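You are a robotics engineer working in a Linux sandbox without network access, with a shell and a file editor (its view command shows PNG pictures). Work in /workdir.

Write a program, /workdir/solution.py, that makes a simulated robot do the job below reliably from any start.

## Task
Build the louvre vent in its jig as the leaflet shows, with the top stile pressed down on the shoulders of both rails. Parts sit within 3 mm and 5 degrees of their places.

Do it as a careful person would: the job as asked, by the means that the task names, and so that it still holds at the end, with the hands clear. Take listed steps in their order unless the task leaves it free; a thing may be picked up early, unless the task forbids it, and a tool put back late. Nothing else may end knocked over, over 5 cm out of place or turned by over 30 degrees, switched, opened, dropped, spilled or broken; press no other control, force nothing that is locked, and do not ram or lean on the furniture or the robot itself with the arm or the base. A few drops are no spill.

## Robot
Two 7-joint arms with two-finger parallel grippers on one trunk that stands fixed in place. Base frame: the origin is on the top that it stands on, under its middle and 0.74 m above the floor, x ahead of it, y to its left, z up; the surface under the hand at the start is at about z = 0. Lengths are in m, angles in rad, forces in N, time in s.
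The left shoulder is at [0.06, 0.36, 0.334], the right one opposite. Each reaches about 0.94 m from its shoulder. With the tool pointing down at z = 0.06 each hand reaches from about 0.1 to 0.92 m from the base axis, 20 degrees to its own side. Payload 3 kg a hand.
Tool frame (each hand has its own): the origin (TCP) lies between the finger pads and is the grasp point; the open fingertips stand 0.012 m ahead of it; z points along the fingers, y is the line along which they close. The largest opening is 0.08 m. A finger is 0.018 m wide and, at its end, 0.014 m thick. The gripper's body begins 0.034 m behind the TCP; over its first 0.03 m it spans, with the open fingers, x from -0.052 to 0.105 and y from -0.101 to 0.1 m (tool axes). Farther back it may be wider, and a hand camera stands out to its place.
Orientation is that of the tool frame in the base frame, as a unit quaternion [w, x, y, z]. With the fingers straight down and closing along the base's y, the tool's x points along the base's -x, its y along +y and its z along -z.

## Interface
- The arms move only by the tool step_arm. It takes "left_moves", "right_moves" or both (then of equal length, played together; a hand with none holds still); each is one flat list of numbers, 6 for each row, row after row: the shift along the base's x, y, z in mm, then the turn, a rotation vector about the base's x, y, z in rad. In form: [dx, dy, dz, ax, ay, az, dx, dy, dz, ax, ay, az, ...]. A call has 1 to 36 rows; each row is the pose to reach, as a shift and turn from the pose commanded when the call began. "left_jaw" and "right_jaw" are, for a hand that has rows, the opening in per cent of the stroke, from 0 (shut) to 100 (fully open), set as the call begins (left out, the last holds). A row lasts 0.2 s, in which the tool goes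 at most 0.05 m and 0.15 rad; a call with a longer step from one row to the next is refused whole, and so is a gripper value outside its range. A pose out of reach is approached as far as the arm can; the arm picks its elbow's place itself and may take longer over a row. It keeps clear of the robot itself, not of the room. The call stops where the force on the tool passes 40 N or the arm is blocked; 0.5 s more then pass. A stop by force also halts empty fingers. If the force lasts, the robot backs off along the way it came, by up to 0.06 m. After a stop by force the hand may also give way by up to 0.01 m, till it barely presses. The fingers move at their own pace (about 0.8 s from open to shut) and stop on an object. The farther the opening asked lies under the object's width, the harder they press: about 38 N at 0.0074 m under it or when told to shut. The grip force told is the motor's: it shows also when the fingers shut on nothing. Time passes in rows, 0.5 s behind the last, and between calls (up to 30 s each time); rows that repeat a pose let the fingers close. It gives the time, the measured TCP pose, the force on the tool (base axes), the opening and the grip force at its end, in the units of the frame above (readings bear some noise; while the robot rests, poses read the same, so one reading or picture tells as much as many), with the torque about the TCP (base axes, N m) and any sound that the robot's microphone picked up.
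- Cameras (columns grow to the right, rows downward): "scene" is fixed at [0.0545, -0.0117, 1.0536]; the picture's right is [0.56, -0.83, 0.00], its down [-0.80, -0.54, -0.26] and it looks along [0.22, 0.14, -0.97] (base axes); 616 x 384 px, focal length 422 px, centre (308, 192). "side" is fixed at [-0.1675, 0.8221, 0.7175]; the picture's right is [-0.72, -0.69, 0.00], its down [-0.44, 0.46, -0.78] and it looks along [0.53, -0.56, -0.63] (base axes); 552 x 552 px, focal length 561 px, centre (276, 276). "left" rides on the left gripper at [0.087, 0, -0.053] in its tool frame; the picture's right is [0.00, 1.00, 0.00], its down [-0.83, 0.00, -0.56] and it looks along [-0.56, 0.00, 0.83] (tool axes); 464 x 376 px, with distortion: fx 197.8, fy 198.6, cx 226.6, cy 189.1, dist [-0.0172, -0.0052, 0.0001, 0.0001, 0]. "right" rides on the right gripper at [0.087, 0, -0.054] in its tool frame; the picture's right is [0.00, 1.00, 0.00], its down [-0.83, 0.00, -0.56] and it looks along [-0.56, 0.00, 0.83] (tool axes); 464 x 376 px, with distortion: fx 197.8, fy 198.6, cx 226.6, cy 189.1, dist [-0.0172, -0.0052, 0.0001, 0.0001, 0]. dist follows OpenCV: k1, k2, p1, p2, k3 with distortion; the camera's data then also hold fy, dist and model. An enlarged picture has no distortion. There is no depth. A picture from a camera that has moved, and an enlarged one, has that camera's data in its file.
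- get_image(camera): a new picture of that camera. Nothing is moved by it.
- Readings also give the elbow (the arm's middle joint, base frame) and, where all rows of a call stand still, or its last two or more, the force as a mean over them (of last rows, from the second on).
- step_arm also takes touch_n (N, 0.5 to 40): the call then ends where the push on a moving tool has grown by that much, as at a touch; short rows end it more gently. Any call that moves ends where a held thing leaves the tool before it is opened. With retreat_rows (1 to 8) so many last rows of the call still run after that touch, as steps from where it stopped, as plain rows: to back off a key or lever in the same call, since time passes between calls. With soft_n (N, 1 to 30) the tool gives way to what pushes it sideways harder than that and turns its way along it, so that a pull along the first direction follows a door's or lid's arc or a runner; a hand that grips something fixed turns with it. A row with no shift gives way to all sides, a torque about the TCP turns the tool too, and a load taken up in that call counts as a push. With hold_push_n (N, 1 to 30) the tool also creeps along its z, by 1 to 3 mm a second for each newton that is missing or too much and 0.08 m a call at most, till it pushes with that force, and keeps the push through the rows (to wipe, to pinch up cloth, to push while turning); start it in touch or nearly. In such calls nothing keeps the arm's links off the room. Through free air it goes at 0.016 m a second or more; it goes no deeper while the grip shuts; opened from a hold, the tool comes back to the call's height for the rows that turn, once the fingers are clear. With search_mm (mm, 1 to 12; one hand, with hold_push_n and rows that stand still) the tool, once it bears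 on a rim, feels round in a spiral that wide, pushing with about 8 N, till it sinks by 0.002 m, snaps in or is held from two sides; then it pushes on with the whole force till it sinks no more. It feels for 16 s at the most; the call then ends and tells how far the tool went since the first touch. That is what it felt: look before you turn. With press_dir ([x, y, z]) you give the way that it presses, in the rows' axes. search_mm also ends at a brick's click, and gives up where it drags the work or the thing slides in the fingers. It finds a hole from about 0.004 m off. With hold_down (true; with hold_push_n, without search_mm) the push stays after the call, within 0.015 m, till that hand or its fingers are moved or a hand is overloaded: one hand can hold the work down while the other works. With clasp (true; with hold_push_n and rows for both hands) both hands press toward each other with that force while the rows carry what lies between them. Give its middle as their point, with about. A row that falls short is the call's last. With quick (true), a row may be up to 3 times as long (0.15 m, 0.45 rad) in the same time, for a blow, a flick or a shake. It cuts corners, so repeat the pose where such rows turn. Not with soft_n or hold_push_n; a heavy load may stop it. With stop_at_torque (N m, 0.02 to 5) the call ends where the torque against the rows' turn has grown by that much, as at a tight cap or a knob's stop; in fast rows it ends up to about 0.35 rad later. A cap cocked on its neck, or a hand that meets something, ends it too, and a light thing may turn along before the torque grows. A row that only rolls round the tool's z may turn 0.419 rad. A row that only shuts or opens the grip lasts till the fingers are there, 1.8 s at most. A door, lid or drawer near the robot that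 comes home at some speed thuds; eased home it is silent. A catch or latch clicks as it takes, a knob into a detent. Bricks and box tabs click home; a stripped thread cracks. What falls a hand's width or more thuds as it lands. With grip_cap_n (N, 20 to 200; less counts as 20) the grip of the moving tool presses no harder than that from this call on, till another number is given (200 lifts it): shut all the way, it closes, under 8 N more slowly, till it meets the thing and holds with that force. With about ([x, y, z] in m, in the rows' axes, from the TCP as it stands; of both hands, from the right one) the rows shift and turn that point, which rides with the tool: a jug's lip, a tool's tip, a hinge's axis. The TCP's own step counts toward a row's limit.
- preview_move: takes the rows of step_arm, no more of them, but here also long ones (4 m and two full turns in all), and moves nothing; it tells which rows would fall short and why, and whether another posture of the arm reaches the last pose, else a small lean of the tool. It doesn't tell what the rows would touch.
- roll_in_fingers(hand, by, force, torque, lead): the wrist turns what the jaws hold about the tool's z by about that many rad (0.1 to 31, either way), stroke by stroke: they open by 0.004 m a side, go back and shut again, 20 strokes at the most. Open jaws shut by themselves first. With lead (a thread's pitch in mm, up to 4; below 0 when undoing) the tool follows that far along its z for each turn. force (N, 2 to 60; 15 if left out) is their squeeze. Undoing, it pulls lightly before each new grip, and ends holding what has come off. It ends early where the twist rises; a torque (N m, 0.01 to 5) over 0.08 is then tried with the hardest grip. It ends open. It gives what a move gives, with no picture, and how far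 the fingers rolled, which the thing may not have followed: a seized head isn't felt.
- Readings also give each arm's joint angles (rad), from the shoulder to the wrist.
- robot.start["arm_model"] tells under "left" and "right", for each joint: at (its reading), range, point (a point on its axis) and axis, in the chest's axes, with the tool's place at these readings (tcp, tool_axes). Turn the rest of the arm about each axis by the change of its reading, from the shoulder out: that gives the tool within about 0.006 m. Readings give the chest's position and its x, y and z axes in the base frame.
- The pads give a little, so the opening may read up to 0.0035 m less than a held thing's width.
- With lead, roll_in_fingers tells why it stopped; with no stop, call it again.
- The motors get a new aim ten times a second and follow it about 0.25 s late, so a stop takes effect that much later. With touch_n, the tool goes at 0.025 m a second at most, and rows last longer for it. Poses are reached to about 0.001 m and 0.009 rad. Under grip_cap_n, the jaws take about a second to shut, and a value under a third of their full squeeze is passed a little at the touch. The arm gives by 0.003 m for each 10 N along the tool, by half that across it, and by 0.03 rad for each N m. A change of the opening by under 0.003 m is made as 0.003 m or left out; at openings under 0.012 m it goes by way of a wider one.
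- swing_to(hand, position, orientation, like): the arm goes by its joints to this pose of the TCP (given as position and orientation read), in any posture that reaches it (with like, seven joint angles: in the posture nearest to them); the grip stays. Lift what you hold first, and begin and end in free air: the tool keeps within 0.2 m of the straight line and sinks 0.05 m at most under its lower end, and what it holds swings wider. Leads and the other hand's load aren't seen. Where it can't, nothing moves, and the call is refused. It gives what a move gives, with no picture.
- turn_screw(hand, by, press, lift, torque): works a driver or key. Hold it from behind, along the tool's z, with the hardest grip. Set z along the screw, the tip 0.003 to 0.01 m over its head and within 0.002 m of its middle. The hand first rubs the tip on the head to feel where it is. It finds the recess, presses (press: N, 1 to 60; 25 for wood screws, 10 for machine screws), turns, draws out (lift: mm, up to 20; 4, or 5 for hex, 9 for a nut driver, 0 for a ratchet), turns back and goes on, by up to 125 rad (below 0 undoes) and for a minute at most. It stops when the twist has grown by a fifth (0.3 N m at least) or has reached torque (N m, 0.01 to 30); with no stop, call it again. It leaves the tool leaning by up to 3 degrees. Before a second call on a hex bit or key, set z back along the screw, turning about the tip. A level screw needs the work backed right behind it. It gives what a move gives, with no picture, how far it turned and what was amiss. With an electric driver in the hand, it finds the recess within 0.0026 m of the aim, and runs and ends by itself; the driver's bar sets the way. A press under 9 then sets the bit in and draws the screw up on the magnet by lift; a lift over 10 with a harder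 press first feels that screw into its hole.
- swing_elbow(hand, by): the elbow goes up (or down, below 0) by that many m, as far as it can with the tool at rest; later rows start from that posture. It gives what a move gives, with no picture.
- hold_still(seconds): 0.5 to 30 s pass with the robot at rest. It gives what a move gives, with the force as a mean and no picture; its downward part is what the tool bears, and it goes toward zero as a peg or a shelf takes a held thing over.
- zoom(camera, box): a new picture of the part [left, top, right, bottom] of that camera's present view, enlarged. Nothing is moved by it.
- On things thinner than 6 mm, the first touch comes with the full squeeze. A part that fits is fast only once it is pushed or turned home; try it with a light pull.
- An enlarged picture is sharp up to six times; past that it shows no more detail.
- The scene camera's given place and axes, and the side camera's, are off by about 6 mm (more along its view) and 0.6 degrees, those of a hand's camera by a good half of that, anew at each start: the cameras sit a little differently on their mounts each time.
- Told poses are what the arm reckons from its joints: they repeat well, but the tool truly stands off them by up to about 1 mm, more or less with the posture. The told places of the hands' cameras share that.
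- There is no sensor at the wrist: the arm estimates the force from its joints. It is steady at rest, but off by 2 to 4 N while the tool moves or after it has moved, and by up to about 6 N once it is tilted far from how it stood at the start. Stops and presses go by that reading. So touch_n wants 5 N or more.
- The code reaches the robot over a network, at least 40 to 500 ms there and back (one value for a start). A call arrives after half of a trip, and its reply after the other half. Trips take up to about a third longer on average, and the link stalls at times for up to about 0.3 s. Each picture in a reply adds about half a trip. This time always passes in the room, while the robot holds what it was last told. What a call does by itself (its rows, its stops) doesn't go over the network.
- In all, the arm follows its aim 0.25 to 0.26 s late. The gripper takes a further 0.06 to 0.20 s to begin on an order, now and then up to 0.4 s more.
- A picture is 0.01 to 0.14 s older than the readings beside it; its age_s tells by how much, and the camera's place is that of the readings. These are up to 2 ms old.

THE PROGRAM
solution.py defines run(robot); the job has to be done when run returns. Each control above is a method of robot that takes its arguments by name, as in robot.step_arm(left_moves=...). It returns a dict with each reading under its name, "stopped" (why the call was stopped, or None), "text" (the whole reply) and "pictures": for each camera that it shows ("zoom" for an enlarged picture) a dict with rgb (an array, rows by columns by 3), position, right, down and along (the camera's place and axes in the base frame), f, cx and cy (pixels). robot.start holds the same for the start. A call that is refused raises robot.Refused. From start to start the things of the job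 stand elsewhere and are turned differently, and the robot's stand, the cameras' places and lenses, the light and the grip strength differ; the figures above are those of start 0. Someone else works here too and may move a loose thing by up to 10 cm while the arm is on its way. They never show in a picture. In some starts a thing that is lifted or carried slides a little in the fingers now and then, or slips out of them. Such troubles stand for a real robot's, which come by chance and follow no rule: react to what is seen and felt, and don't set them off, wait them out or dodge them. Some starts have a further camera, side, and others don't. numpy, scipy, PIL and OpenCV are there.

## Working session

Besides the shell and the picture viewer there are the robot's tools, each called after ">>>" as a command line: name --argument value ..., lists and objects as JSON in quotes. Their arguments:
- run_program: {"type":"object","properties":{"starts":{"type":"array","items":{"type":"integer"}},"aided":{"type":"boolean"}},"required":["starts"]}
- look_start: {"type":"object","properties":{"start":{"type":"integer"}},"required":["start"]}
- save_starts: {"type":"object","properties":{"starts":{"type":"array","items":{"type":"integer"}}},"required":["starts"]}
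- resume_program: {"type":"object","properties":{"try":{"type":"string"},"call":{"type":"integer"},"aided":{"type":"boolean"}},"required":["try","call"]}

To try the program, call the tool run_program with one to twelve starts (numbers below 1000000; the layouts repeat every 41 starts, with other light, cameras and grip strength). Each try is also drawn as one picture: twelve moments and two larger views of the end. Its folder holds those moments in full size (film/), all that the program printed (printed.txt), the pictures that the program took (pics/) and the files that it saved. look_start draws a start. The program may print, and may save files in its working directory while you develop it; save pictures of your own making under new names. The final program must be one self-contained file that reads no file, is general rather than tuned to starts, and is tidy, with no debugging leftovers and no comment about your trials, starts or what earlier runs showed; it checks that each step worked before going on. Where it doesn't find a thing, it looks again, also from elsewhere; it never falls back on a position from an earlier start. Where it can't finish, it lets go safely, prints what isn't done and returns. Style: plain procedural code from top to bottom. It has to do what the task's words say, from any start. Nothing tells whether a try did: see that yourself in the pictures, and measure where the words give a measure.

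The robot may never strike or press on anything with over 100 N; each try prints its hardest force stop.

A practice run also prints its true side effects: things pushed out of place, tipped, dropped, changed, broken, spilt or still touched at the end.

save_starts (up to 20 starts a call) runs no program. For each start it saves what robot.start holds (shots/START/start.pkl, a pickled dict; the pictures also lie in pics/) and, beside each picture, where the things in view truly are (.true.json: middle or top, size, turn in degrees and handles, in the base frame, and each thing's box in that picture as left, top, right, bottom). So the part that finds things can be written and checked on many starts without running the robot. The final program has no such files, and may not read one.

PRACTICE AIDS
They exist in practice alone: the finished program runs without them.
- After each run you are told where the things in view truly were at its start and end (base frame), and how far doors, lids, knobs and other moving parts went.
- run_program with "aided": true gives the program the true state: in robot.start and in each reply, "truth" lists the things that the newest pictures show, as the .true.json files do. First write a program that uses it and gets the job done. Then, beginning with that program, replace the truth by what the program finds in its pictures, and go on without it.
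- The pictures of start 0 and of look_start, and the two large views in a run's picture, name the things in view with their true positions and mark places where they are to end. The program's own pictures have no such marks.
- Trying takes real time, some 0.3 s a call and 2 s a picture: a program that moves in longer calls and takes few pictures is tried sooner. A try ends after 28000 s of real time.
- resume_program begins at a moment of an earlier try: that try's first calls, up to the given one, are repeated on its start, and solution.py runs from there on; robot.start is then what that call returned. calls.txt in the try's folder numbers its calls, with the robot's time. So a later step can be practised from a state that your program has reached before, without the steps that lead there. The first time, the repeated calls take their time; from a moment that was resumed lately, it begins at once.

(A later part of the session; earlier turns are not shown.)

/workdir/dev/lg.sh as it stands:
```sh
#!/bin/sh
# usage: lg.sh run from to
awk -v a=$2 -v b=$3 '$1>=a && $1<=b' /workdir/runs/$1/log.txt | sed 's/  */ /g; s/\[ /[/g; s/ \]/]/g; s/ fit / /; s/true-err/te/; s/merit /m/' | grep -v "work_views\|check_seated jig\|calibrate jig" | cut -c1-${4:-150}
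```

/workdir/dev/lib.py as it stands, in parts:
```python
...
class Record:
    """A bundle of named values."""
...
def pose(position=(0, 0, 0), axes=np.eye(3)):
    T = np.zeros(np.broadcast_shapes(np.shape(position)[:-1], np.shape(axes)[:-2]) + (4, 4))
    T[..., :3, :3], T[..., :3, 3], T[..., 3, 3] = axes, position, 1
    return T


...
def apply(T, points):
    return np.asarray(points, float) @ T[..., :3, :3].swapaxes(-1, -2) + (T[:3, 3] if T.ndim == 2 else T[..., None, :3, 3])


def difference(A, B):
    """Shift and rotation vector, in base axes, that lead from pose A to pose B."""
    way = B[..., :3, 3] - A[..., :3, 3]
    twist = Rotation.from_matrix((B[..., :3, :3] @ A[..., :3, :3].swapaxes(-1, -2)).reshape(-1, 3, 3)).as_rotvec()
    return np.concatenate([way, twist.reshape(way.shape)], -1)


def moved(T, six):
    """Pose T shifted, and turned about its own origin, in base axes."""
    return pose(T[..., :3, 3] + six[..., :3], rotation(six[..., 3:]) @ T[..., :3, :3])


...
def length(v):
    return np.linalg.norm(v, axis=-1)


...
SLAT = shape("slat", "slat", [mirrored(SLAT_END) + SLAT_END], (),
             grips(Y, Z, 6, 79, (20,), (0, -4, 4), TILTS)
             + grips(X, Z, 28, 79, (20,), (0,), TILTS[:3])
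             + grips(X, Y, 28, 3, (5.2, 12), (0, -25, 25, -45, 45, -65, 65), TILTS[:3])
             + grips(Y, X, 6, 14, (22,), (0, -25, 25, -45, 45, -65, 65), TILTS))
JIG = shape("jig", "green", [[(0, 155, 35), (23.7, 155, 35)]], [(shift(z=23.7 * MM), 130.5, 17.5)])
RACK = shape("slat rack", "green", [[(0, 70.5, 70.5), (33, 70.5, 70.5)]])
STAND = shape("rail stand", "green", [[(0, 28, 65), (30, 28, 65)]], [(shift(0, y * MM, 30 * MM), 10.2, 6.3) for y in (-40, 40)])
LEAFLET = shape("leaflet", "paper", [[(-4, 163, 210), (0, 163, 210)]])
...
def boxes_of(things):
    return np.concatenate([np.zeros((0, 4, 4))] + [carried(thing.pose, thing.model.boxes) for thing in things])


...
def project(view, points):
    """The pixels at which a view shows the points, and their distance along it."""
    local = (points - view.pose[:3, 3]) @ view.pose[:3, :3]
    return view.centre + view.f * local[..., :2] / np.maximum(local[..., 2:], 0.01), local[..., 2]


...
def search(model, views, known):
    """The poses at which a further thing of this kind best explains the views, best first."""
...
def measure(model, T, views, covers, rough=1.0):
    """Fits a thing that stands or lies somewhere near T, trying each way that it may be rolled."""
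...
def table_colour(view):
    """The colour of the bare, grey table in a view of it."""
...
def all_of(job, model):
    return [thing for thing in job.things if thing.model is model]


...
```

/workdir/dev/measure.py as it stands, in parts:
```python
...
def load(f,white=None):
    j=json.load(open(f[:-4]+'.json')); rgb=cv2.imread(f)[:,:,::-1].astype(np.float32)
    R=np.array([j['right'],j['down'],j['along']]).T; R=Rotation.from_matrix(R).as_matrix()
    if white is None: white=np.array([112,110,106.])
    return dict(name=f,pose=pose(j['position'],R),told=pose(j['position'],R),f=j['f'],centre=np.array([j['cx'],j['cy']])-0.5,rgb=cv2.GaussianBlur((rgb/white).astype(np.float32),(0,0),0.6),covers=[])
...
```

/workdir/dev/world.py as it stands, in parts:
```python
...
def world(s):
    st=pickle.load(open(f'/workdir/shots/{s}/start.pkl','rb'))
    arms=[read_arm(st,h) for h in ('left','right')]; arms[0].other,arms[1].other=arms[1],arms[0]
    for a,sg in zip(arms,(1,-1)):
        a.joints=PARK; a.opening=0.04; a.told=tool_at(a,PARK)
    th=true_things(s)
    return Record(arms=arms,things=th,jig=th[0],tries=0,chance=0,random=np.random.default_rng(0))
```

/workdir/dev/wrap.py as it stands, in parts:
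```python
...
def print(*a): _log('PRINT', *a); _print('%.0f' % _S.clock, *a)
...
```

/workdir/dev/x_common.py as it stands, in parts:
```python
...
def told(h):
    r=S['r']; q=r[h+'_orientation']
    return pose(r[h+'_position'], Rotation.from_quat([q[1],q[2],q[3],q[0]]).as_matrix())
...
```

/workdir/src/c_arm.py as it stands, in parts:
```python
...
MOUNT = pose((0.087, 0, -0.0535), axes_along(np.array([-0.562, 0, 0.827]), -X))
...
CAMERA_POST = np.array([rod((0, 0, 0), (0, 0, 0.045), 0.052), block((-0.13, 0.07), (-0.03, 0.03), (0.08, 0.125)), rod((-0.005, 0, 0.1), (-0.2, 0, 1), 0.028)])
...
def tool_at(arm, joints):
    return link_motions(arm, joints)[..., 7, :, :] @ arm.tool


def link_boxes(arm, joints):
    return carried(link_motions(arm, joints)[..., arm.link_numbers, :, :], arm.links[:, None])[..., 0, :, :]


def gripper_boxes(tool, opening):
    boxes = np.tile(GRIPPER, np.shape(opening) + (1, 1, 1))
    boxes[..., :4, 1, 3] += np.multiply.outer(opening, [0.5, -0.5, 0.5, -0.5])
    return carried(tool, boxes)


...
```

```bash
cd /workdir/dev; ./lg.sh 022_start43 540 1900 200 | grep -v "SWING" | cut -c1-190 | head -170
```

```text
 540.6 found (5 s) missing ['stile']
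 560.6 found (3 s) missing ['stile']
 560.6 survey True
 613.4 found (5 s) missing ['stile']
 637.0 found (3 s) stile [429. 491. 144.] missing []
 637.0 study stile
 648.1 measure stile f011 out 0.98 ends 0.96 m315 [415.7 124.6 13.3] up [0. -0. 1.] te [-0.3 -0.4 1.3]
 648.1 pick right stile at [415.7 124.6 13.3] grip [-30. 0. 14.] z[0. 0. -1.] y[0. -1. 0.] cost 3.6
 665.4 look_again stile f012 out 0.97 ends 0.90 n 99 m143 d [0.5 0.2 -0.6] [-0.1 0. 0.1] te [0.2 -0.2 0.7]
 673.9 closed right gap 33.8 of 34.0
 677.5 measured_near stile f013 out 0.98 ends 0.75 n 133 m195 d [0.3 0. -0.6] [0.5 -0.1 0.3] te [0.1 -0.5 0.4]
 677.5 put right the bottom stile cost 1.1
 681.9 measured_near stile f014 out 0.98 ends 0.96 n 149 m196 d [-0.1 -0.5 0.2] [-0.2 -0. 0.3] te [0.7 -0.2 -0.]
 687.0 measured_near stile f015 out 0.98 ends 0.96 n 148 m206 d [-0.1 0.6 -0.] [-0.1 0. 0.2] te [-0.4 -0.7 -0.2]
 692.9 feel right F 18 short 15.2 at [335.3 129.8 44.2] force [0.4 -2.2 1.7] load [335.1 99.7 30.3]
 696.2 feel right F 18 short 14.8 at [335.3 129.9 43.8] force [-0.2 -2.4 2.9] load [335.1 99.8 29.8]
 699.6 feel right F 18 short 15.3 at [335.2 129.9 44.3] force [0.3 -2.2 2.3] load [334.8 99.8 30.4]
 703.2 feel right F 18 short 14.8 at [334.9 129.8 43.8] force [-0.4 -1.1 4.2] load [335.1 99.7 29.8]
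 706.9 feel right F 18 short 14.9 at [335.2 130.1 43.9] force [-0.7 -1.1 2.6] load [334.8 100. 30.]
 709.0 measured_near stile f016 out 0.98 ends 0.96 n 144 m206 d [0.4 0.1 -2.3] [4.2 -0. 0.5] te [-0.1 -0.3 -0.2]
 712.3 measured_near stile f017 out 0.98 ends 0.96 n 141 m204 d [0. 0.2 0.1] [0.1 -0. 0.6] te [0.1 0. -0.1]
 718.3 feel right F 18 short 14.2 at [335.1 130.3 43.2] force [0.4 -0.9 1.4] load [334.9 99.5 29.1]
 722.3 feel right F 18 short 8.8 at [335.5 131. 37.8] force [-1.4 -1.7 2.4] load [335.4 100.1 23.9]
 727.2 check_seated stile f018 out 0.96 ends 0.71 n 172 m246 d [0.2 0.2 0.] [-0. 0. -0.2] te [-0. 0.2 0.]
 727.2 pick right slat at [367.2 -146.7 84.9] grip [0. 0. 71.] z[0. 0. -1.] y[1. 0. 0.] cost 1.0
 735.2 look_again slat f019 out 0.97 ends 0.95 n 135 m115 d [0.5 0.9 -1.2] [-0.7 -0.1 0.] te [-0.3 0.3 -1.3]
 743.3 closed right gap 28.1 of 28.0
 746.8 measured_near slat f020 out 0.98 ends 0.95 n 200 m155 d [0.9 -0.2 0.9] [0. -0.1 0.] te [0.1 0.7 -0.7]
 746.8 put right slat 1 cost 0.7
 752.3 measured_near slat f021 out 0.97 ends 0.92 n 175 m134 d [-0.6 -1.2 0.4] [0.1 0. -0.] te [-0.3 -0.2 0.5]
 756.8 measured_near slat f022 out 0.97 ends 0.92 n 179 m117 d [0.6 -0.4 0.4] [0.1 -0.2 -0.] te [0.1 -0.5 0.4]
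 764.8 feel right F 18 short 9.6 at [336.8 177.7 160.6] force [0.8 -2.1 2.1] load [336.1 175.9 91.5]
 769.6 check_seated slat f023 out 0.92 ends 0.97 n 251 m160 d [-0. -0.2 -0.7] [0.1 0.2 0.1] te [0.2 0. -0.1]
 769.6 pick right slat at [451. -148.9 84.] grip [0. 0. 71.] z[0. 0. -1.] y[1. 0. 0.] cost 1.1
 779.1 look_again slat f024 out 0.95 ends 0.95 n 129 m113 d [0.9 -0.1 -0.3] [0.3 0.4 0.] te [-0.1 1. -1.3]
 787.3 closed right gap 28.1 of 28.0
 790.8 measured_near slat f025 out 0.97 ends 0.95 n 195 m150 d [0.4 -0.1 0.7] [-0.2 0.2 0.] te [-0.2 0.9 -0.2]
 790.8 put right slat 2 cost 0.8
 796.4 measured_near slat f026 out 0.95 ends 0.83 n 172 m119 d [-0.3 0.2 0.] [-0.2 0.1 -0.] te [-1.3 -0.6 -1.]
 801.1 measured_near slat f027 out 0.93 ends 0.83 n 101 m71 d [-0.5 0.6 -0.2] [0.2 -0. -0.] te [-1.4 0.3 -1.2]
 809.1 feel right F 18 short 8.1 at [336.2 145.9 160.2] force [0.1 -0.3 1.8] load [335.8 146.4 90.]
 814.0 check_seated slat f028 out 0.92 ends 0.79 n 127 m89 d [0.3 1. -1.4] [-0.6 0.6 0.] te [-0.5 0.2 -1.4]
 814.0 pick left slat at [367.2 -199.7 84.9] grip [0. 0. 71.] z[0. 0. -1.] y[-1. 0. 0.] cost 1.3
 831.5 look_again slat f029 out 0.96 ends 0.95 n 133 m101 d [0.3 0.3 -1.6] [-1. -0.3 0.] te [-0.5 -1.4 -1.7]
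 839.8 closed left gap 28.1 of 28.0
 843.4 measured_near slat f030 out 0.80 ends 0.74 n 180 m119 d [-0.2 0. 0.6] [0.3 -0.1 0.] te [-0.4 -1.4 -0.9]
 843.4 put left slat 3 cost 1.0
 849.7 measured_near slat f032 out 0.93 ends 0.96 n 158 m109 d [0.8 1. 1.1] [-0.7 0.7 -0.] te [0.2 -0.2 0.]
 854.2 measured_near slat f034 out 0.89 ends 0.81 n 149 m91 d [0.3 1.1 0.3] [0.6 -0.2 -0.] te [0.5 1.9 -0.1]
 862.2 feel left F 18 short 9.3 at [334.7 112.9 160.2] force [-0.1 2. 1.1] load [335.7 114.6 91.3]
 867.0 check_seated slat f036 out 0.91 ends 0.85 n 165 m94 d [0.1 1. -0.4] [-0. 0.1 -0.2] te [-0.9 1.2 -0.1]
 867.0 pick left slat at [451.1 -199.2 84.8] grip [0. 0. 71.] z[0. 0. -1.] y[-1. 0. 0.] cost 1.0
 875.5 look_again slat f037 out 0.93 ends 0.95 n 133 m101 d [0.7 -0.5 -1.5] [-0.5 0.3 -0.2] te [-0.3 -1.7 -1.7]
 884.0 closed left gap 28.1 of 28.0
 887.5 measured_near slat f038 out 0.90 ends 0.86 n 223 m127 d [-0.1 -0.3 1.] [-0.1 -0.2 -0.] te [-0.3 -0.9 -0.4]
 887.5 put left slat 4 cost 0.9
 893.4 measured_near slat f040 out 0.94 ends 0.97 n 163 m115 d [1.2 1. 1.] [-0.7 0.3 -0.] te [-0.4 0.6 -0.1]
 897.8 measured_near slat f042 out 0.91 ends 0.72 n 151 m87 d [-0. 0.6 -0.2] [0.3 -0. -0.] te [-0. 1.7 -0.]
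 905.8 feel left F 18 short 9.2 at [334.2 81.8 160.1] force [-1.2 1.5 -0.7] load [335.6 84.3 91.1]
 910.8 check_seated slat f044 out 0.89 ends 0.89 n 169 m105 d [-0.1 0.8 0.3] [0.2 -0.1 -0.1] te [-0.2 2. 0.3]
 910.8 pick left slat at [367.6 -253. 84.2] grip [0. 0. 71.] z[0. 0. -1.] y[-1. 0. 0.] cost 1.0
 920.0 look_again slat f045 out 0.90 ends 0.95 n 133 m103 d [0.1 -1.9 -1.2] [0.9 -0.3 -0.] te [-0.3 -0.9 -2.]
 928.2 closed left gap 28.1 of 28.0
 931.8 measured_near slat f046 out 0.77 ends 0.91 n 200 m110 d [-0.2 -0.5 2.1] [0.2 0. -0.] te [0.4 -1.1 -1.2]
 931.8 put left slat 5 cost 0.9
 937.8 measured_near slat f048 out 0.96 ends 0.96 n 164 m117 d [1.6 1.2 1.2] [-0.8 0.4 -0.] te [-0.4 0.6 0.1]
 942.3 measured_near slat f050 out 0.93 ends 0.86 n 148 m87 d [0.1 1.4 -0.2] [0.7 -0.2 -0.] te [-0.4 1.3 -0.]
 945.1 measured_near slat f052 out 0.94 ends 0.83 n 149 m92 d [-0.6 0.7 -0.1] [0.5 0.2 -0.] te [-0.3 1.6 -0.2]
 953.1 feel left F 18 short 9.0 at [333.9 52. 159.2] force [0.5 1.9 0.] load [335.5 54.5 91.]
 958.0 check_seated slat f054 out 0.91 ends 0.96 n 167 m100 d [0. 0.8 0.2] [0.2 -0.1 -0.1] te [-0.2 1. 0.2]
 958.0 pick left slat at [452.3 -250.1 84.] grip [0. 0. 71.] z[0. 0. -1.] y[-1. 0. 0.] cost 1.0
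 966.8 look_again slat f055 out 0.96 ends 0.95 n 133 m110 d [-0.5 -1.7 -1.2] [0.4 -0.4 -0.1] te [-0.2 -1.8 -2.1]
 975.3 closed left gap 28.1 of 28.0
 978.9 measured_near slat f056 out 0.64 ends 0.42 n 246 m116 d [-1.2 2.9 -0.2] [0.1 0.3 -0.] te [-1.3 2. -2.]
 978.9 measure_load slat f057 out 0.97 ends 0.93 n 87 m69 d [-0.6 -1.8 0.2] [0.3 0.2 -0.] te [-0.7 -2.8 -1.6]
 978.9 measure_load slat f058 out 0.95 ends 0.93 n 85 m66 d [-0.7 10.2 1.4] [-0.6 0.2 0.] te [-0.7 -4.2 -2.9]
 978.9 measure_load slat f059 out 0.74 ends 0.50 n 73 m41 d [-0.8 10.7 3.] [3.9 0.2 -0.] te [-0.8 -5.6 -38.]
 978.9 measure_load slat f060 out 0.70 ends 0.40 n 80 m43 d [-0.8 12.2 2.9] [4.5 0.2 -0.] te [-0.8 -5.6 -35.8]
 978.9 measure_load slat f061 out 0.63 ends 0.33 n 80 m40 d [-0.8 16.6 3.] [5.2 0.2 -0.] te [-0.8 -5.3 -35.9]
 978.9 measure_load slat f062 out 0.97 ends 0.93 n 85 m67 d [-0.6 11.4 2.1] [2.2 0.2 -0.] te [-0.7 -3.8 -2.5]
 978.9 measure_load slat f063 out 0.63 ends 0.33 n 82 m47 d [-0.7 11.7 1.7] [2.5 0.1 -0.] te [-0.7 -5. -27.1]
 978.9 measured_near slat f064 out 0.73 ends 0.88 n 243 m114 d [0.1 1.8 1.4] [-0.3 -0.1 -0.] te [-0.7 -1. -0.1]
 978.9 put left slat 6 cost 0.8
 987.8 measured_near slat f066 out 0.96 ends 0.93 n 167 m116 d [1.4 1.2 1.] [-0.7 0.6 -0.] te [0.5 0.5 0.6]
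 992.2 measured_near slat f068 out 0.86 ends 0.93 n 148 m86 d [-0.3 1.1 -0.3] [-0. 0.3 0.] te [0.2 2. -0.1]
1000.1 feel left F 18 short 9.2 at [333.2 21.4 159.8] force [-1.6 1.5 -0.6] load [335.4 24.5 91.1]
1005.0 check_seated slat f070 out 0.95 ends 0.97 n 173 m98 d [0.1 0.6 -0.2] [0.3 -0.1 0.1] te [-1.2 1.8 -0.]
1005.0 study rail
1021.9 measure rail f071 out 0.96 ends 0.91 m266 [281.1 352. 17.] up [0. 1. -0.] te [0.1 -0. 0.]
1021.9 pick right rail at [281.1 352. 17.] grip [0. 1. 0.] z[0. -1. 0.] y[1. 0. 0.] cost 6.4
1045.2 look_again rail f072 out 0.97 ends 0.97 n 100 m84 d [0.8 -0. -0.] [0.1 -0. 0.1] te [0.9 -0.1 -0.]
1054.6 closed right gap 36.0 of 36.0
1058.1 measured_near rail f073 out 0.92 ends 0.88 n 143 m94 d [-0.2 -0.4 0.4] [0.5 -0.1 0.3] te [0. -0.2 0.1]
1058.1 hand_over right rail grip [0. -5. 71.] z[0. 0. -1.] y[1. 0. 0.] cost 6.1
1081.4 measured_near rail f074 out 0.96 ends 0.97 n 222 m123 d [-0.4 0.3 -0.5] [-0.3 -0.6 0.6] te [-0.4 -0.3 -0.8]
1090.4 closed left gap 19.6 of 20.0
1104.2 put left the rails cost 0.8
1110.6 measured_near rail f075 out 0.95 ends 0.91 n 147 m103 d [0.3 0.3 0.6] [0.1 0.3 0.] te [-0.5 0.7 0.1]
1115.1 measured_near rail f076 out 0.95 ends 0.93 n 197 m128 d [-0.6 0.7 0.1] [0.1 -0.2 0.] te [-0.7 0.9 0.5]
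1123.0 feel left F 18 short 9.2 at [330.2 -13.1 162.1] force [-0.4 1.6 1.2] load [335.7 -12.7 91.2]
1127.8 check_seated rail f077 out 0.95 ends 0.91 n 303 m180 d [0.3 -0. -0.3] [-0.1 0.1 0.2] te [-0.1 1.1 -0.1]
1127.8 study rail
1136.7 measure rail f078 out 0.94 ends 0.87 m264 [478. 345.8 17.8] up [-0. 1. -0.] te [0. -0.2 0.8]
1136.7 drag left rail [134.4 134.4 0.] cost 18.7
1159.8 look_again rail f079 out 0.98 ends 0.98 n 146 m128 d [0. -0.3 -0.8] [0.1 -0.3 -0.] te [0.1 -0.5 0.]
1166.8 feel left F 6 short 6.1 at [470.2 323.3 46.1] force [-0.4 2.1 0.1] load 
1178.2 feel left F 20 short 3.5 at [604.5 456. 112.8] force [0.6 1.8 -1.9] load 
1195.6 found (2 s) rail [610. 475. 17.] missing []
1195.6 study rail
1204.9 measure rail f080 out 0.96 ends 0.93 m313 [609.7 474.7 16.9] up [0. 1. -0.] te [-0.3 -0.3 -0.1]
1204.9 pick left rail at [609.7 474.7 16.9] grip [0. 1. 0.] z[0. -1. 0.] y[1. 0. 0.] cost 6.0
1213.3 STOP stopped (left hand): the force on the tool passed its limit at 40 N (the readings are from after the stop); the commanded pose is now the measured one gaps 0.0536 0.0481
1213.3 PRINT the left arm was stopped on its way: stopped (left hand): the force on the tool passed its limit at 40 N (the readings are from after the stop); the commanded pose is now the me
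1213.3 pick left rail at [609.7 474.7 16.9] grip [0. 1. -20.] z[0. -1. 0.] y[1. 0. 0.] cost 7.3
1218.6 look_again rail f081 out 0.95 ends 0.91 n 116 m90 d [0.3 -0.3 0.1] [0. 0.1 0.] te [0. -0.6 0.]
1226.8 closed left gap 36.0 of 36.0
1230.4 measured_near rail f082 out 0.94 ends 0.97 n 118 m81 d [0.5 0.3 0.1] [0.3 -0.2 -0.] te [-0.3 0.4 0.4]
1230.4 hand_over left rail grip [0. 0. 69.] z[0. 0. -1.] y[0. -1. 0.] cost 7.0
1254.5 measured_near rail f083 out 0.95 ends 0.93 n 301 m190 d [-0.7 -0.6 0.1] [0.1 -0. -0.] te [-0.4 -0.2 0.5]
1263.5 closed right gap 12.1 of 12.0
1274.2 put right the rails cost 1.1
1289.0 measured_near rail f084 out 0.96 ends 0.91 n 200 m131 d [0.6 0.3 0.6] [-0. 0.4 0.1] te [0.3 0.1 0.2]
1293.5 measured_near rail f085 out 0.98 ends 0.98 n 180 m128 d [0.7 -0.1 -0.3] [0.2 0.1 0.] te [0.2 0.8 -0.]
1301.4 feel right F 18 short 9.6 at [335.1 213.1 160.3] force [1.3 -0.7 4.] load [336. 213. 91.5]
1306.7 check_seated rail f086 out 0.92 ends 0.86 n 270 m162 d [-0.2 -0.3 -0.8] [0.1 0.2 0.7] te [0.2 -0.1 -0.3]
1306.7 study stile
1316.8 measure stile f087 out 0.01 ends 0.10 m-37 [429.6 490.5 144.3] up [-0.5 0.9 0.] te [94.6 390.5 120.3]
1316.8 PRINT the stile is not where it was
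1338.8 found (2 s) stile [439. 757. 222.] missing []
1338.8 study stile
1348.0 measure stile f088 out 0.01 ends 0.04 m-56 [437.4 757.3 222.6] up [-1. 0.2 -0.] te [102.4 657.3 198.6]
1348.0 PRINT the stile is not where it was
1359.6 found (3 s) missing ['stile']
1359.6 survey True
1395.8 found (3 s) missing ['stile']
1417.4 found (2 s) missing ['stile']
1417.4 survey True
1460.1 found (3 s) missing ['stile']
1485.7 found (1 s) missing ['stile']
1485.7 survey True
1518.5 found (4 s) stile [334. 99. 160.] missing []
1518.5 press stile proud 1.8
1533.8 feel right F 32 short 15.2 at [334.5 213.6 182.3] force [-3.3 -4.8 30.1] load 
1536.5 feel right F 20 short 15.8 at [333.9 209.1 203.4] force [-0.7 -1.4 0.4] load 
1546.0 feel right F 32 short 15.6 at [335.8 -11.3 182.2] force [0.7 -0.7 4.7] load 
1548.7 check_seated stile f089 out 0.34 ends 0.46 n 142 m54 d [-0.5 -0.3 0.3] [0.1 -0.2 -0.1] te [-1.2 -1.3 135.2]
1548.7 PRINT the stile is not in its seat
1573.4 found (2 s) missing ['stile']
1573.4 survey True
1606.4 found (4 s) missing ['stile']
1631.7 found (2 s) missing ['stile']
1631.7 survey True
1661.5 found (4 s) missing ['stile']
1677.7 found (2 s) missing ['stile']
1677.7 survey True
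1730.3 found (4 s) missing ['stile']
1750.4 found (2 s) missing ['stile']
1750.4 survey True
1793.8 found (4 s) missing ['stile']
1814.7 found (2 s) missing ['stile']
1814.7 survey True
1850.4 found (4 s) missing ['stile']
1860.2 PRINT Not done: the top stile
1860.2 PRINT cpu 358 s real 2742 s calls 781
```

View /workdir/runs/022_start43/film.png

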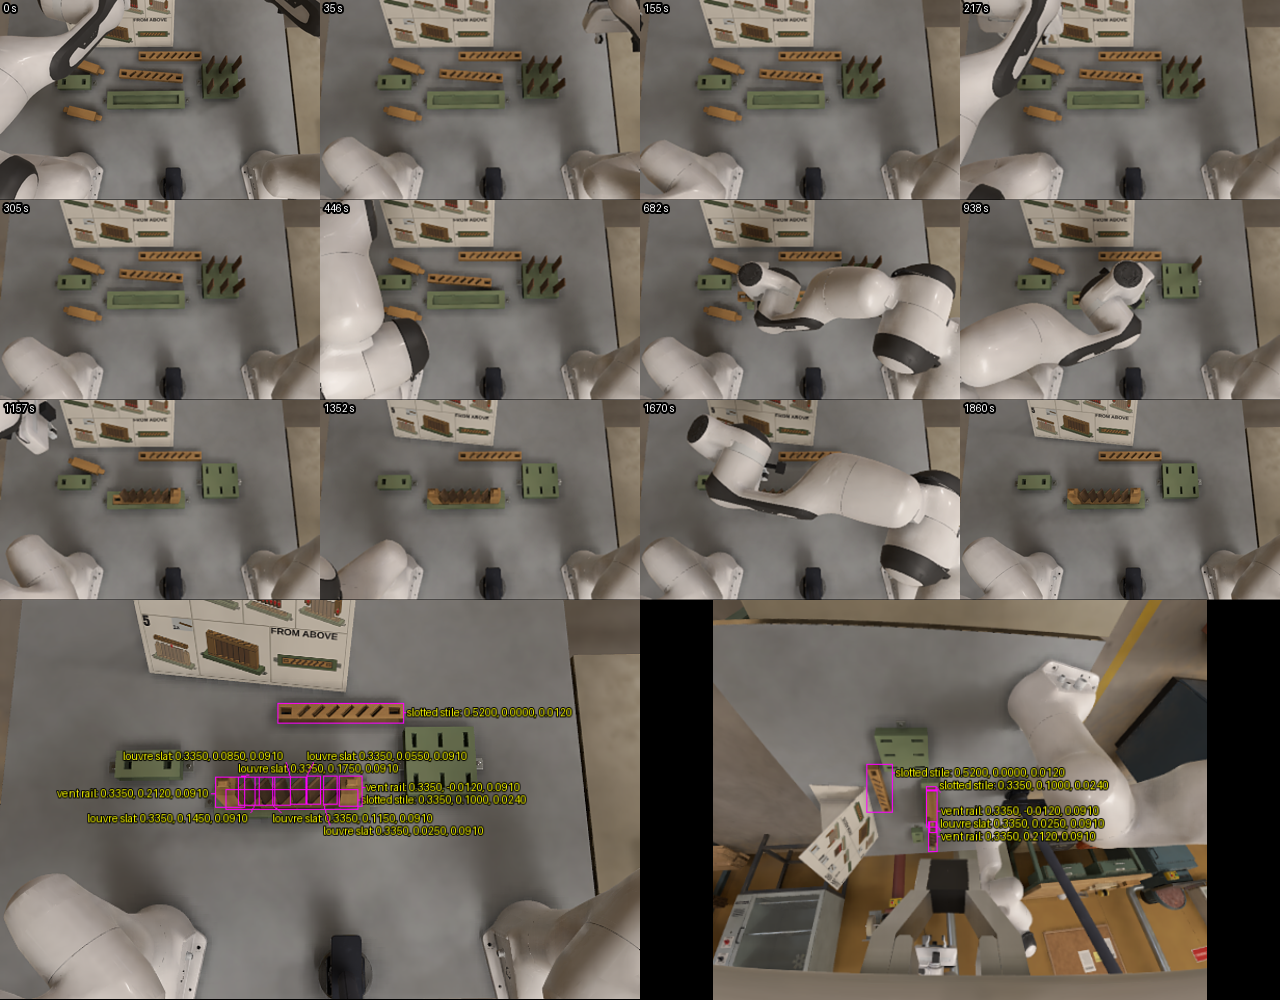

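```bash
cd /workdir/dev; ./lg.sh 022_start43 0 545 420 | grep -v "SWING"; for s in 68 42 44 45 47 48 51 52 55 56 58; do echo $s; grep "found" ../runs/022_start$s/log.txt | head -3 | grep -o "leaflet \[[^]]*\]\|missing.*" | tr '\n' ' '; echo; done; ls ../runs/022_start43 | grep -v jpg | head -40
```

```text
 2.7 survey False
 36.8 found (28 s) missing ['leaflet']
 115.7 found (24 s) slat rack [409. -200. -0.]; slat [367. -147. 85.]; slat [452. -250. 84.]; slat [451. -199. 85.]; slat [451. -149. 84.]; slat [368. -253. 84.]; slat [367. -200. 85.]; rail stand [410. 390. 0.]; leaflet [570. 84. 131.]; stile [435. 78. 13.]; rail [281. 353. 18.]; rail [478. 346. 17.] missing ['stile']
 115.7 calibrated jig [334.8 99.9 0.] [array([0.7, 0.5, -4.6, 2.7, -1.4, -3.5]), array([3.3, 2.8, 1.7, -1.4, -3.9, -2.5])]
 145.3 survey True
 193.1 found (4 s) missing ['stile']
 193.1 survey True
 242.4 found (4 s) missing ['stile']
 242.4 survey True
 288.3 found (5 s) missing ['stile']
 288.3 survey True
 343.1 found (6 s) missing ['stile']
 343.1 study stile
 357.9 measure stile f009 out 0.99 ends 0.97 m380 [434.8 78.2 11.6] up [0. -0. 1.] te [-0.2 -0.8 -0.4]
 357.9 drag left stile [-21. 50.8 0.] cost 11.0
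 387.6 look_again stile f010 out 0.97 ends 0.96 n 110 m153 d [0.1 0.7 0.4] [-0. -0. 0.] te [-0.1 -0.1 -0.1]
 394.6 feel left F 6 short 6.5 at [435.1 78.9 36.4] force [0.8 1.1 -0.7] load 
 401.6 feel left F 20 short 4.7 at [413.3 130.2 102.3] force [-0.1 1. -2.5] load 
 418.9 found (6 s) stile [415. 125. 13.] missing ['stile']
 418.9 survey True
 472.3 found (5 s) missing ['stile']
 497.0 found (2 s) missing ['stile']
 497.0 survey True
 540.6 found (5 s) missing ['stile']
68
missing [] leaflet [477.  95. 130.] missing [] missing [] 
42
missing [] leaflet [674.  73. 134.] missing [] missing [] 
44
missing [] leaflet [664.   3. 134.] missing [] missing [] 
45
missing [] leaflet [622. -65. 134.] missing [] missing [] 
47
missing [] leaflet [654. 108. 135.] missing [] missing [] 
48
missing ['leaflet'] leaflet [672.  86. 135.] missing [] 
51
missing [] leaflet [643.  10. 134.] missing [] 
52
missing [] leaflet [547.  -9. 135.] missing [] missing [] 
55
missing [] leaflet [632.  54. 134.] missing [] 
56
missing [] leaflet [504. 119. 134.] missing [] missing [] 
58
missing [] leaflet [674. 143. 133.] missing [] missing [] 
calls.txt
f056.pkl
f061.pkl
f063.pkl
f089.pkl
film
film.png
log.txt
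pics
printed.txt
solution.py
swings.pkl
views0193.pkl
views0242.pkl
views0288.pkl
views0343.pkl
views0418.pkl
views0472.pkl
views0497.pkl
views0540.pkl
views0560.pkl
views0613.pkl
views0637.pkl
views1195.pkl
views1338.pkl
views1359.pkl
views1395.pkl
views1417.pkl
views1460.pkl
views1485.pkl
views1518.pkl
views1573.pkl
views1606.pkl
views1631.pkl
views1661.pkl
views1677.pkl
views1730.pkl
views1750.pkl
views1793.pkl
views1814.pkl
```

```bash
cd /workdir/dev; cat t_find.py; ls ../runs/022_start43/pics | head -30; cat ../runs/022_start43/pics/$(ls ../runs/022_start43/pics | grep json | head -1); ls ../runs | tr '\n' ' '; cat truth.py
```

```text
import sys,pickle,time
from world import *
np.seterr(all='ignore'); np.set_printoptions(precision=1,suppress=True,linewidth=200)
def err(m,T,truth):
    best=None
    for t in truth:
        if t.model is m:
            P=t.pose@(turn(Y,np.pi/2) if m is RAIL and 0 else np.eye(4))
            d=(T[:3,3]-P[:3,3])*1000
            if best is None or length(d)<length(best): best=d
    return best
for s in sys.argv[1:]:
    views=[Record(**v) for v in pickle.load(open(f'/workdir/runs/012_start{s}/views.pkl','rb'))]
    truth=true_things(int(s)); job=Record(things=[])
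    print('start',s)
    for m in (JIG,RACK,STAND,LEAFLET,STILE,STILE,RAIL,RAIL):
        t0=time.time(); C=search(m,views,job.things); t1=time.time()
        R=[measure(m,T,views,boxes_of(job.things),1.5) for T in C]
        k=int(np.argmax([r.merit for r in R])); r=R[k]
        print('  %-12s'%m.name,k,'search err',err(m,C[k],truth),'fit err',err(m,r.pose,truth),'zaxis',r.pose[2,:3],' '.join('%.2f/%.0f'%(r.outline,r.merit) for r in R),'t %.1f %.1f'%(t1-t0,time.time()-t1))
        job.things.append(thing(m,r.pose))
        if m is RACK: job.things+=[t for t in truth if t.model is SLAT]
000_left.json
000_left.png
000_right.json
000_right.png
000_scene.json
000_scene.png
000_side.json
000_side.png
007_zoom.json
007_zoom.png
010_zoom.json
010_zoom.png
013_zoom.json
013_zoom.png
021_zoom.json
021_zoom.png
023_zoom.json
023_zoom.png
027_zoom.json
027_zoom.png
033_zoom.json
033_zoom.png
035_zoom.json
035_zoom.png
038_zoom.json
038_zoom.png
040_zoom.json
040_zoom.png
047_zoom.json
047_zoom.png
{"position": [0.4515, 0.2236, 0.402], "right": [-0.0002, 1.0, -0.0011], "down": [0.828, 0.0007, 0.5607], "along": [0.5607, -0.0008, -0.8281], "f": 197.8, "cx": 226.6, "cy": 189.1, "fy": 198.6, "dist": [-0.0172, -0.0052, 0.0001, 0.0001, 0], "model": "radial", "age_s": 0.04}003_start0 004_start0 005_start0 006_start0 007_start16 008_start0 009_start0 010_start0 011_start0 012_start0 012_start12 012_start16 012_start20 012_start21 012_start27 012_start31 012_start33 012_start38 012_start5 012_start8 012_start9 013_start38 014_start38 015_start38 016_start38 017_start0 017_start20 017_start33 017_start38 018_start38 019_start0 019_start12 019_start13 019_start16 019_start33 019_start5 019_start8 019_start9 020_start0 020_start16 020_start22 020_start8 021_start16 021_start22 021_start27 021_start8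 022_start42 022_start43 022_start44 022_start45 022_start47 022_start48 022_start51 022_start52 022_start55 022_start56 022_start58 022_start68 import pickle, json, glob, numpy as np
def things(s):
    th={}
    for f in glob.glob(f'/workdir/shots/{s}/pics/*.true.json'):
        for t in json.load(open(f))['things']:
            th[(t['name'],tuple(t['centre']))]=t
    return [t for k,t in sorted(th.items())]
if __name__=='__main__':
    for s in range(40):
        T=things(s); st=pickle.load(open(f'/workdir/shots/{s}/start.pkl','rb'))
        f=lambda n:' '.join('(%.0f,%.0f,%.0f|%.0f%s)'%(*(np.array(t['centre'])*1000),t['yaw'],'' if abs(t['tilt'])<1 else ' t%.0f'%t['tilt']) for t in T if n in t['name'])
        print(s,'J',f('jig')[:12],'St',f('stile'),'R',f('vent rail'),'Lf',f('leaflet'),'H',np.round(st['left_position'],2),np.round(st['right_position'],2))
    print(set(t['name'] for s in range(40) for t in things(s)))
```

```bash
cd /workdir/dev; cat > surveys.py <<'EOF'
from world import *
import json,glob,re,os
from PIL import Image
def survey_views(run,corrected=True,count=6):
    d=f'/workdir/runs/{run}/'; s=int(run.split('start')[1])%41
    job=world(s); log=open(d+'log.txt').read()
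    t_end=float([l for l in log.splitlines() if 'found' in l][0].split()[0])
    m=re.search(r'calibrated jig \[[^]]*\] \[array\(\[([^]]*)\]\), array\(\[([^]]*)\]\)\]',log)
    corr=[moved(np.eye(4),np.array(eval(g))/1000) if corrected else np.eye(4) for g in m.groups()]
    times={int(l.split()[0]):float(l.split()[1]) for l in open(d+'calls.txt') if l[0].isdigit()}
    S=pickle.load(open(d+'swings.pkl','rb')); views=[]; white={}
    for f in sorted(glob.glob(d+'pics/*_zoom.json'),key=lambda f:int(os.path.basename(f).split('_')[0])):
        n=int(os.path.basename(f).split('_')[0])
        if times[n]>t_end+0.01 or len(views)>=count: break
        p=json.load(open(f)); told=pose(p['position'],Rotation.from_matrix(np.array([p['right'],p['down'],p['along']]).T).as_matrix())
        last=[x for x in S if x['t1']<=times[n]+0.01][-1]; k=last['arm']=='right'; arm=job.arms[k]
        arm.joints,arm.other.joints=last['q1'],last['other']
        covers=[gripper_boxes(tool_at(arm,arm.joints),0.08)[:5],link_boxes(arm,arm.joints)[:4],arm.base,CAMERA_POST,gripper_boxes(tool_at(arm.other,arm.other.joints),0.08),link_boxes(arm.other,arm.other.joints),arm.other.base]
        v=Record(arm=arm,told=told,pose=told@corr[k],f=p['f'],centre=np.array([p['cx'],p['cy']])-0.5,rgb=cv2.GaussianBlur(np.array(Image.open(f[:-4]+'png').convert('RGB')).astype(np.float32),(0,0),0.6),covers=np.concatenate(covers))
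        if k not in white: white[k]=table_colour(v)
        v.rgb/=white[k]; views.append(v)
    return job,views
def draw(views,items,name,cols=3):
    ims=[]
    for v in views:
        im=np.clip(v.rgb*130,0,255).astype(np.uint8)[...,::-1].copy()
        for model,T,col in items:
            for e in model.edges[~model.hollow]:
                p,dd=project(v,apply(T,e[:2]))
                if dd.min()>0.02: cv2.line(im,*[tuple(np.clip(np.round(x),-9999,9999).astype(int).tolist()) for x in p],col,1,cv2.LINE_AA)
        ims.append(cv2.resize(im,(464,376)))
    while len(ims)%cols: ims.append(ims[0]*0)
    cv2.imwrite(name,np.vstack([np.hstack(ims[i:i+cols]) for i in range(0,len(ims),cols)]))
RUNS=sorted(os.path.basename(os.path.dirname(f)) for f in glob.glob('/workdir/runs/*/swings.pkl'))
EOF
cat > t_leaf.py <<'EOF'
import sys,time
from surveys import *
np.seterr(all='ignore'); np.set_printoptions(precision=0,suppress=True,linewidth=200)
for run in sys.argv[1:] or RUNS:
  for corrected in (False,True):
    job,views=survey_views(run,corrected); true=all_of(job,LEAFLET)[0].pose
    known=[t for t in job.things if t.model in (JIG,RACK,STAND,SLAT)]
    C=search(LEAFLET,views,known); R=[measure(LEAFLET,T,views,boxes_of(known),1.5) for T in C]; rt=measure(LEAFLET,true,views,boxes_of(known),1.5)
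    print(run,len(views),'true: %.2f/%.0f'%(rt.outline,rt.merit),(rt.pose-true)[:3,3]*1000,'|',' '.join('%s>%s %.2f/%.0f;'%((c-true)[:2,3]*1000,(r.pose-true)[:2,3]*1000,r.outline,r.merit) for c,r in zip(C,R)),flush=True)
  if sys.argv[1:]: draw(views,[(LEAFLET,true,(0,255,0)),(LEAFLET,max(R,key=lambda r:r.merit).pose,(0,0,255))],f'/workdir/view/leaf_{run}.png')
EOF
OMP_NUM_THREADS=1 python3 t_leaf.py 022_start43 022_start68
```

```text
Traceback (most recent call last):
  File "/workdir/dev/t_leaf.py", line 6, in <module>
    job,views=survey_views(run,corrected); true=all_of(job,LEAFLET)[0].pose
              ~~~~~~~~~~~~^^^^^^^^^^^^^^^
  File "/workdir/dev/surveys.py", line 20, in survey_views
    if k not in white: white[k]=table_colour(v)
                                ~~~~~~~~~~~~^^^
  File "/workdir/dev/lib.py", line 1072, in table_colour
    colours = sample(view.rgb, pixels[None, in_frame(view, pixels) & ~hidden(spots, view.pose[:3, 3], view.covers)])[0] + 1
              ~~~~~~^^^^^^^^^^^^^^^^^^^^^^^^^^^^^^^^^^^^^^^^^^^^^^^^^^^^^^^^^^^^^^^^^^^^^^^^^^^^^^^^^^^^^^^^^^^^^^^^
  File "/workdir/dev/lib.py", line 742, in sample
    return cv2.remap(image, pixels[..., 0], pixels[..., 1], cv2.INTER_LINEAR)
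           ~~~~~~~~~^^^^^^^^^^^^^^^^^^^^^^^^^^^^^^^^^^^^^^^^^^^^^^^^^^^^^^^^^
cv2.error: OpenCV(4.12.0) /io/opencv/modules/imgproc/src/imgwarp.cpp:1703: error: (-215:Assertion failed) !_map1.empty() in function 'remap'
```

```bash
cd /workdir/dev; python3 - <<'EOF'
s=open('surveys.py').read()
s=s.replace("last=[x for x in S if x['t1']<=times[n]+0.01][-1];","last=min((x for x in S if x['t1']<=times[n]+1),key=lambda x:length(difference(tool_at(job.arms[x['arm']=='right'],x['q1'])@MOUNT,told)));")
s=s.replace("times[n]>t_end+0.01","times[n]>t_end+0.3")
open('surveys.py','w').write(s)
EOF
OMP_NUM_THREADS=1 python3 t_leaf.py 022_start43 022_start68
```

```text
022_start43 3 true: 0.87/51 [ 1. -3.  1.] | [-148.  -70.]>[-176.  -16.] 0.30/6; [-154. -114.]>[-146. -135.] 0.33/8; [-182.  -83.]>[-196.  -24.] 0.34/9; [-107. -173.]>[-139. -227.] 0.25/5;
022_start43 3 true: 0.80/47 [ 1. -2.  1.] | [-175.  -56.]>[-176.  -56.] 0.32/9; [-153. -118.]>[-167.  -80.] 0.34/9; [-180.  -86.]>[-195.  -25.] 0.34/11; [-180.  -26.]>[-180.  -26.] 0.32/9;
022_start68 3 true: 0.80/41 [-0. -2.  1.] | [-11. 112.]>[ 0. 96.] 0.56/23; [ -9. 162.]>[ 1. 98.] 0.55/24; [-10.  63.]>[-9. -1.] 0.71/32; [-8. 33.]>[-1. -2.] 0.77/40;
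022_start68 3 true: 0.77/41 [0. 0. 0.] | [-11. 113.]>[ 1. 96.] 0.56/24; [ -9. 163.]>[  2. 100.] 0.54/20; [-12.  66.]>[-9.  0.] 0.67/31; [-8. 34.]>[-0.  1.] 0.77/40;
```

```bash
cd /workdir/dev; head -34 ../runs/022_start43/calls.txt | tr '\n' ';'; sed -i 's/times\[n\]>t_end+0.3/times[n]>t_end+3/' surveys.py; OMP_NUM_THREADS=1 python3 t_leaf.py 022_start43 022_start68
```

```text
1 1.2 s step_arm;2 2.7 s step_arm;3 5.7 s swing_to;4 7.5 s swing_to;5 9.0 s swing_to;6 9.4 s zoom;7 11.2 s swing_to;8 11.7 s zoom;9 13.4 s swing_to;10 16.2 s swing_to;11 16.6 s zoom;12 21.0 s swing_to;13 23.0 s swing_to;14 25.4 s swing_to;15 29.0 s swing_to;16 29.4 s zoom;17 31.7 s swing_to;18 32.1 s zoom;19 34.7 s swing_to;20 36.8 s swing_to;21 37.2 s zoom;22 69.2 s swing_to;23 72.0 s swing_to;24 75.0 s swing_to;25 75.4 s zoom;26 78.3 s swing_to;27 78.7 s zoom;28 84.5 s swing_to;29 85.0 s zoom;30 88.3 s swing_to;31 88.8 s zoom;32 94.1 s swing_to;33 96.5 s swing_to;34 99.0 s swing_to;022_start43 4 true: 0.80/70 [-1.  0.  2.] | [-14.  11.]>[-2. -1.] 0.83/70; [ -83. -161.]>[ -69. -127.] 0.27/4; [ -39. -143.]>[ -32. -103.] 0.49/18; [-20. -36.]>[-7.  1.] 0.83/60;
022_start43 4 true: 0.77/63 [1. 1. 2.] | [ -82. -161.]>[ -65. -125.] 0.30/1; [-43. -12.]>[-50. -32.] 0.42/18; [-178.  -87.]>[-194.  -25.] 0.35/12; [ -60. -137.]>[ -39. -105.] 0.30/5;
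022_start68 4 true: 0.65/44 [-1. -2.  1.] | [-15. 114.]>[-35. 136.] 0.45/40; [-15.  12.]>[-37.  55.] 0.48/50; [-16.  66.]>[-37.  66.] 0.48/51; [-14. 164.]>[-31. 210.] 0.38/26;
022_start68 4 true: 0.73/54 [-1. -0.  1.] | [-14. 114.]>[-34. 155.] 0.46/48; [-14.  67.]>[-35. 108.] 0.49/55; [-11.  17.]>[-6.  0.] 0.71/46; [-12. 164.]>[ -4. 105.] 0.47/12;
```

```bash
cd /workdir; wc -l src/*; ls; ls runs | tail -30
```

```text
  152 src/a_geom.py
  106 src/b_kit.py
  133 src/c_arm.py
  327 src/d_plan.py
  127 src/e_fit.py
  113 src/f_find.py
  121 src/g_act.py
  236 src/h_know.py
  258 src/i_job.py
 1573 total
build.sh
dev
pics
runs
shots
solution.py
src
src_v17
start0
view
017_start38
018_start38
019_start0
019_start12
019_start13
019_start16
019_start33
019_start5
019_start8
019_start9
020_start0
020_start16
020_start22
020_start8
021_start16
021_start22
021_start27
021_start8
022_start42
022_start43
022_start44
022_start45
022_start47
022_start48
022_start51
022_start52
022_start55
022_start56
022_start58
022_start68
```

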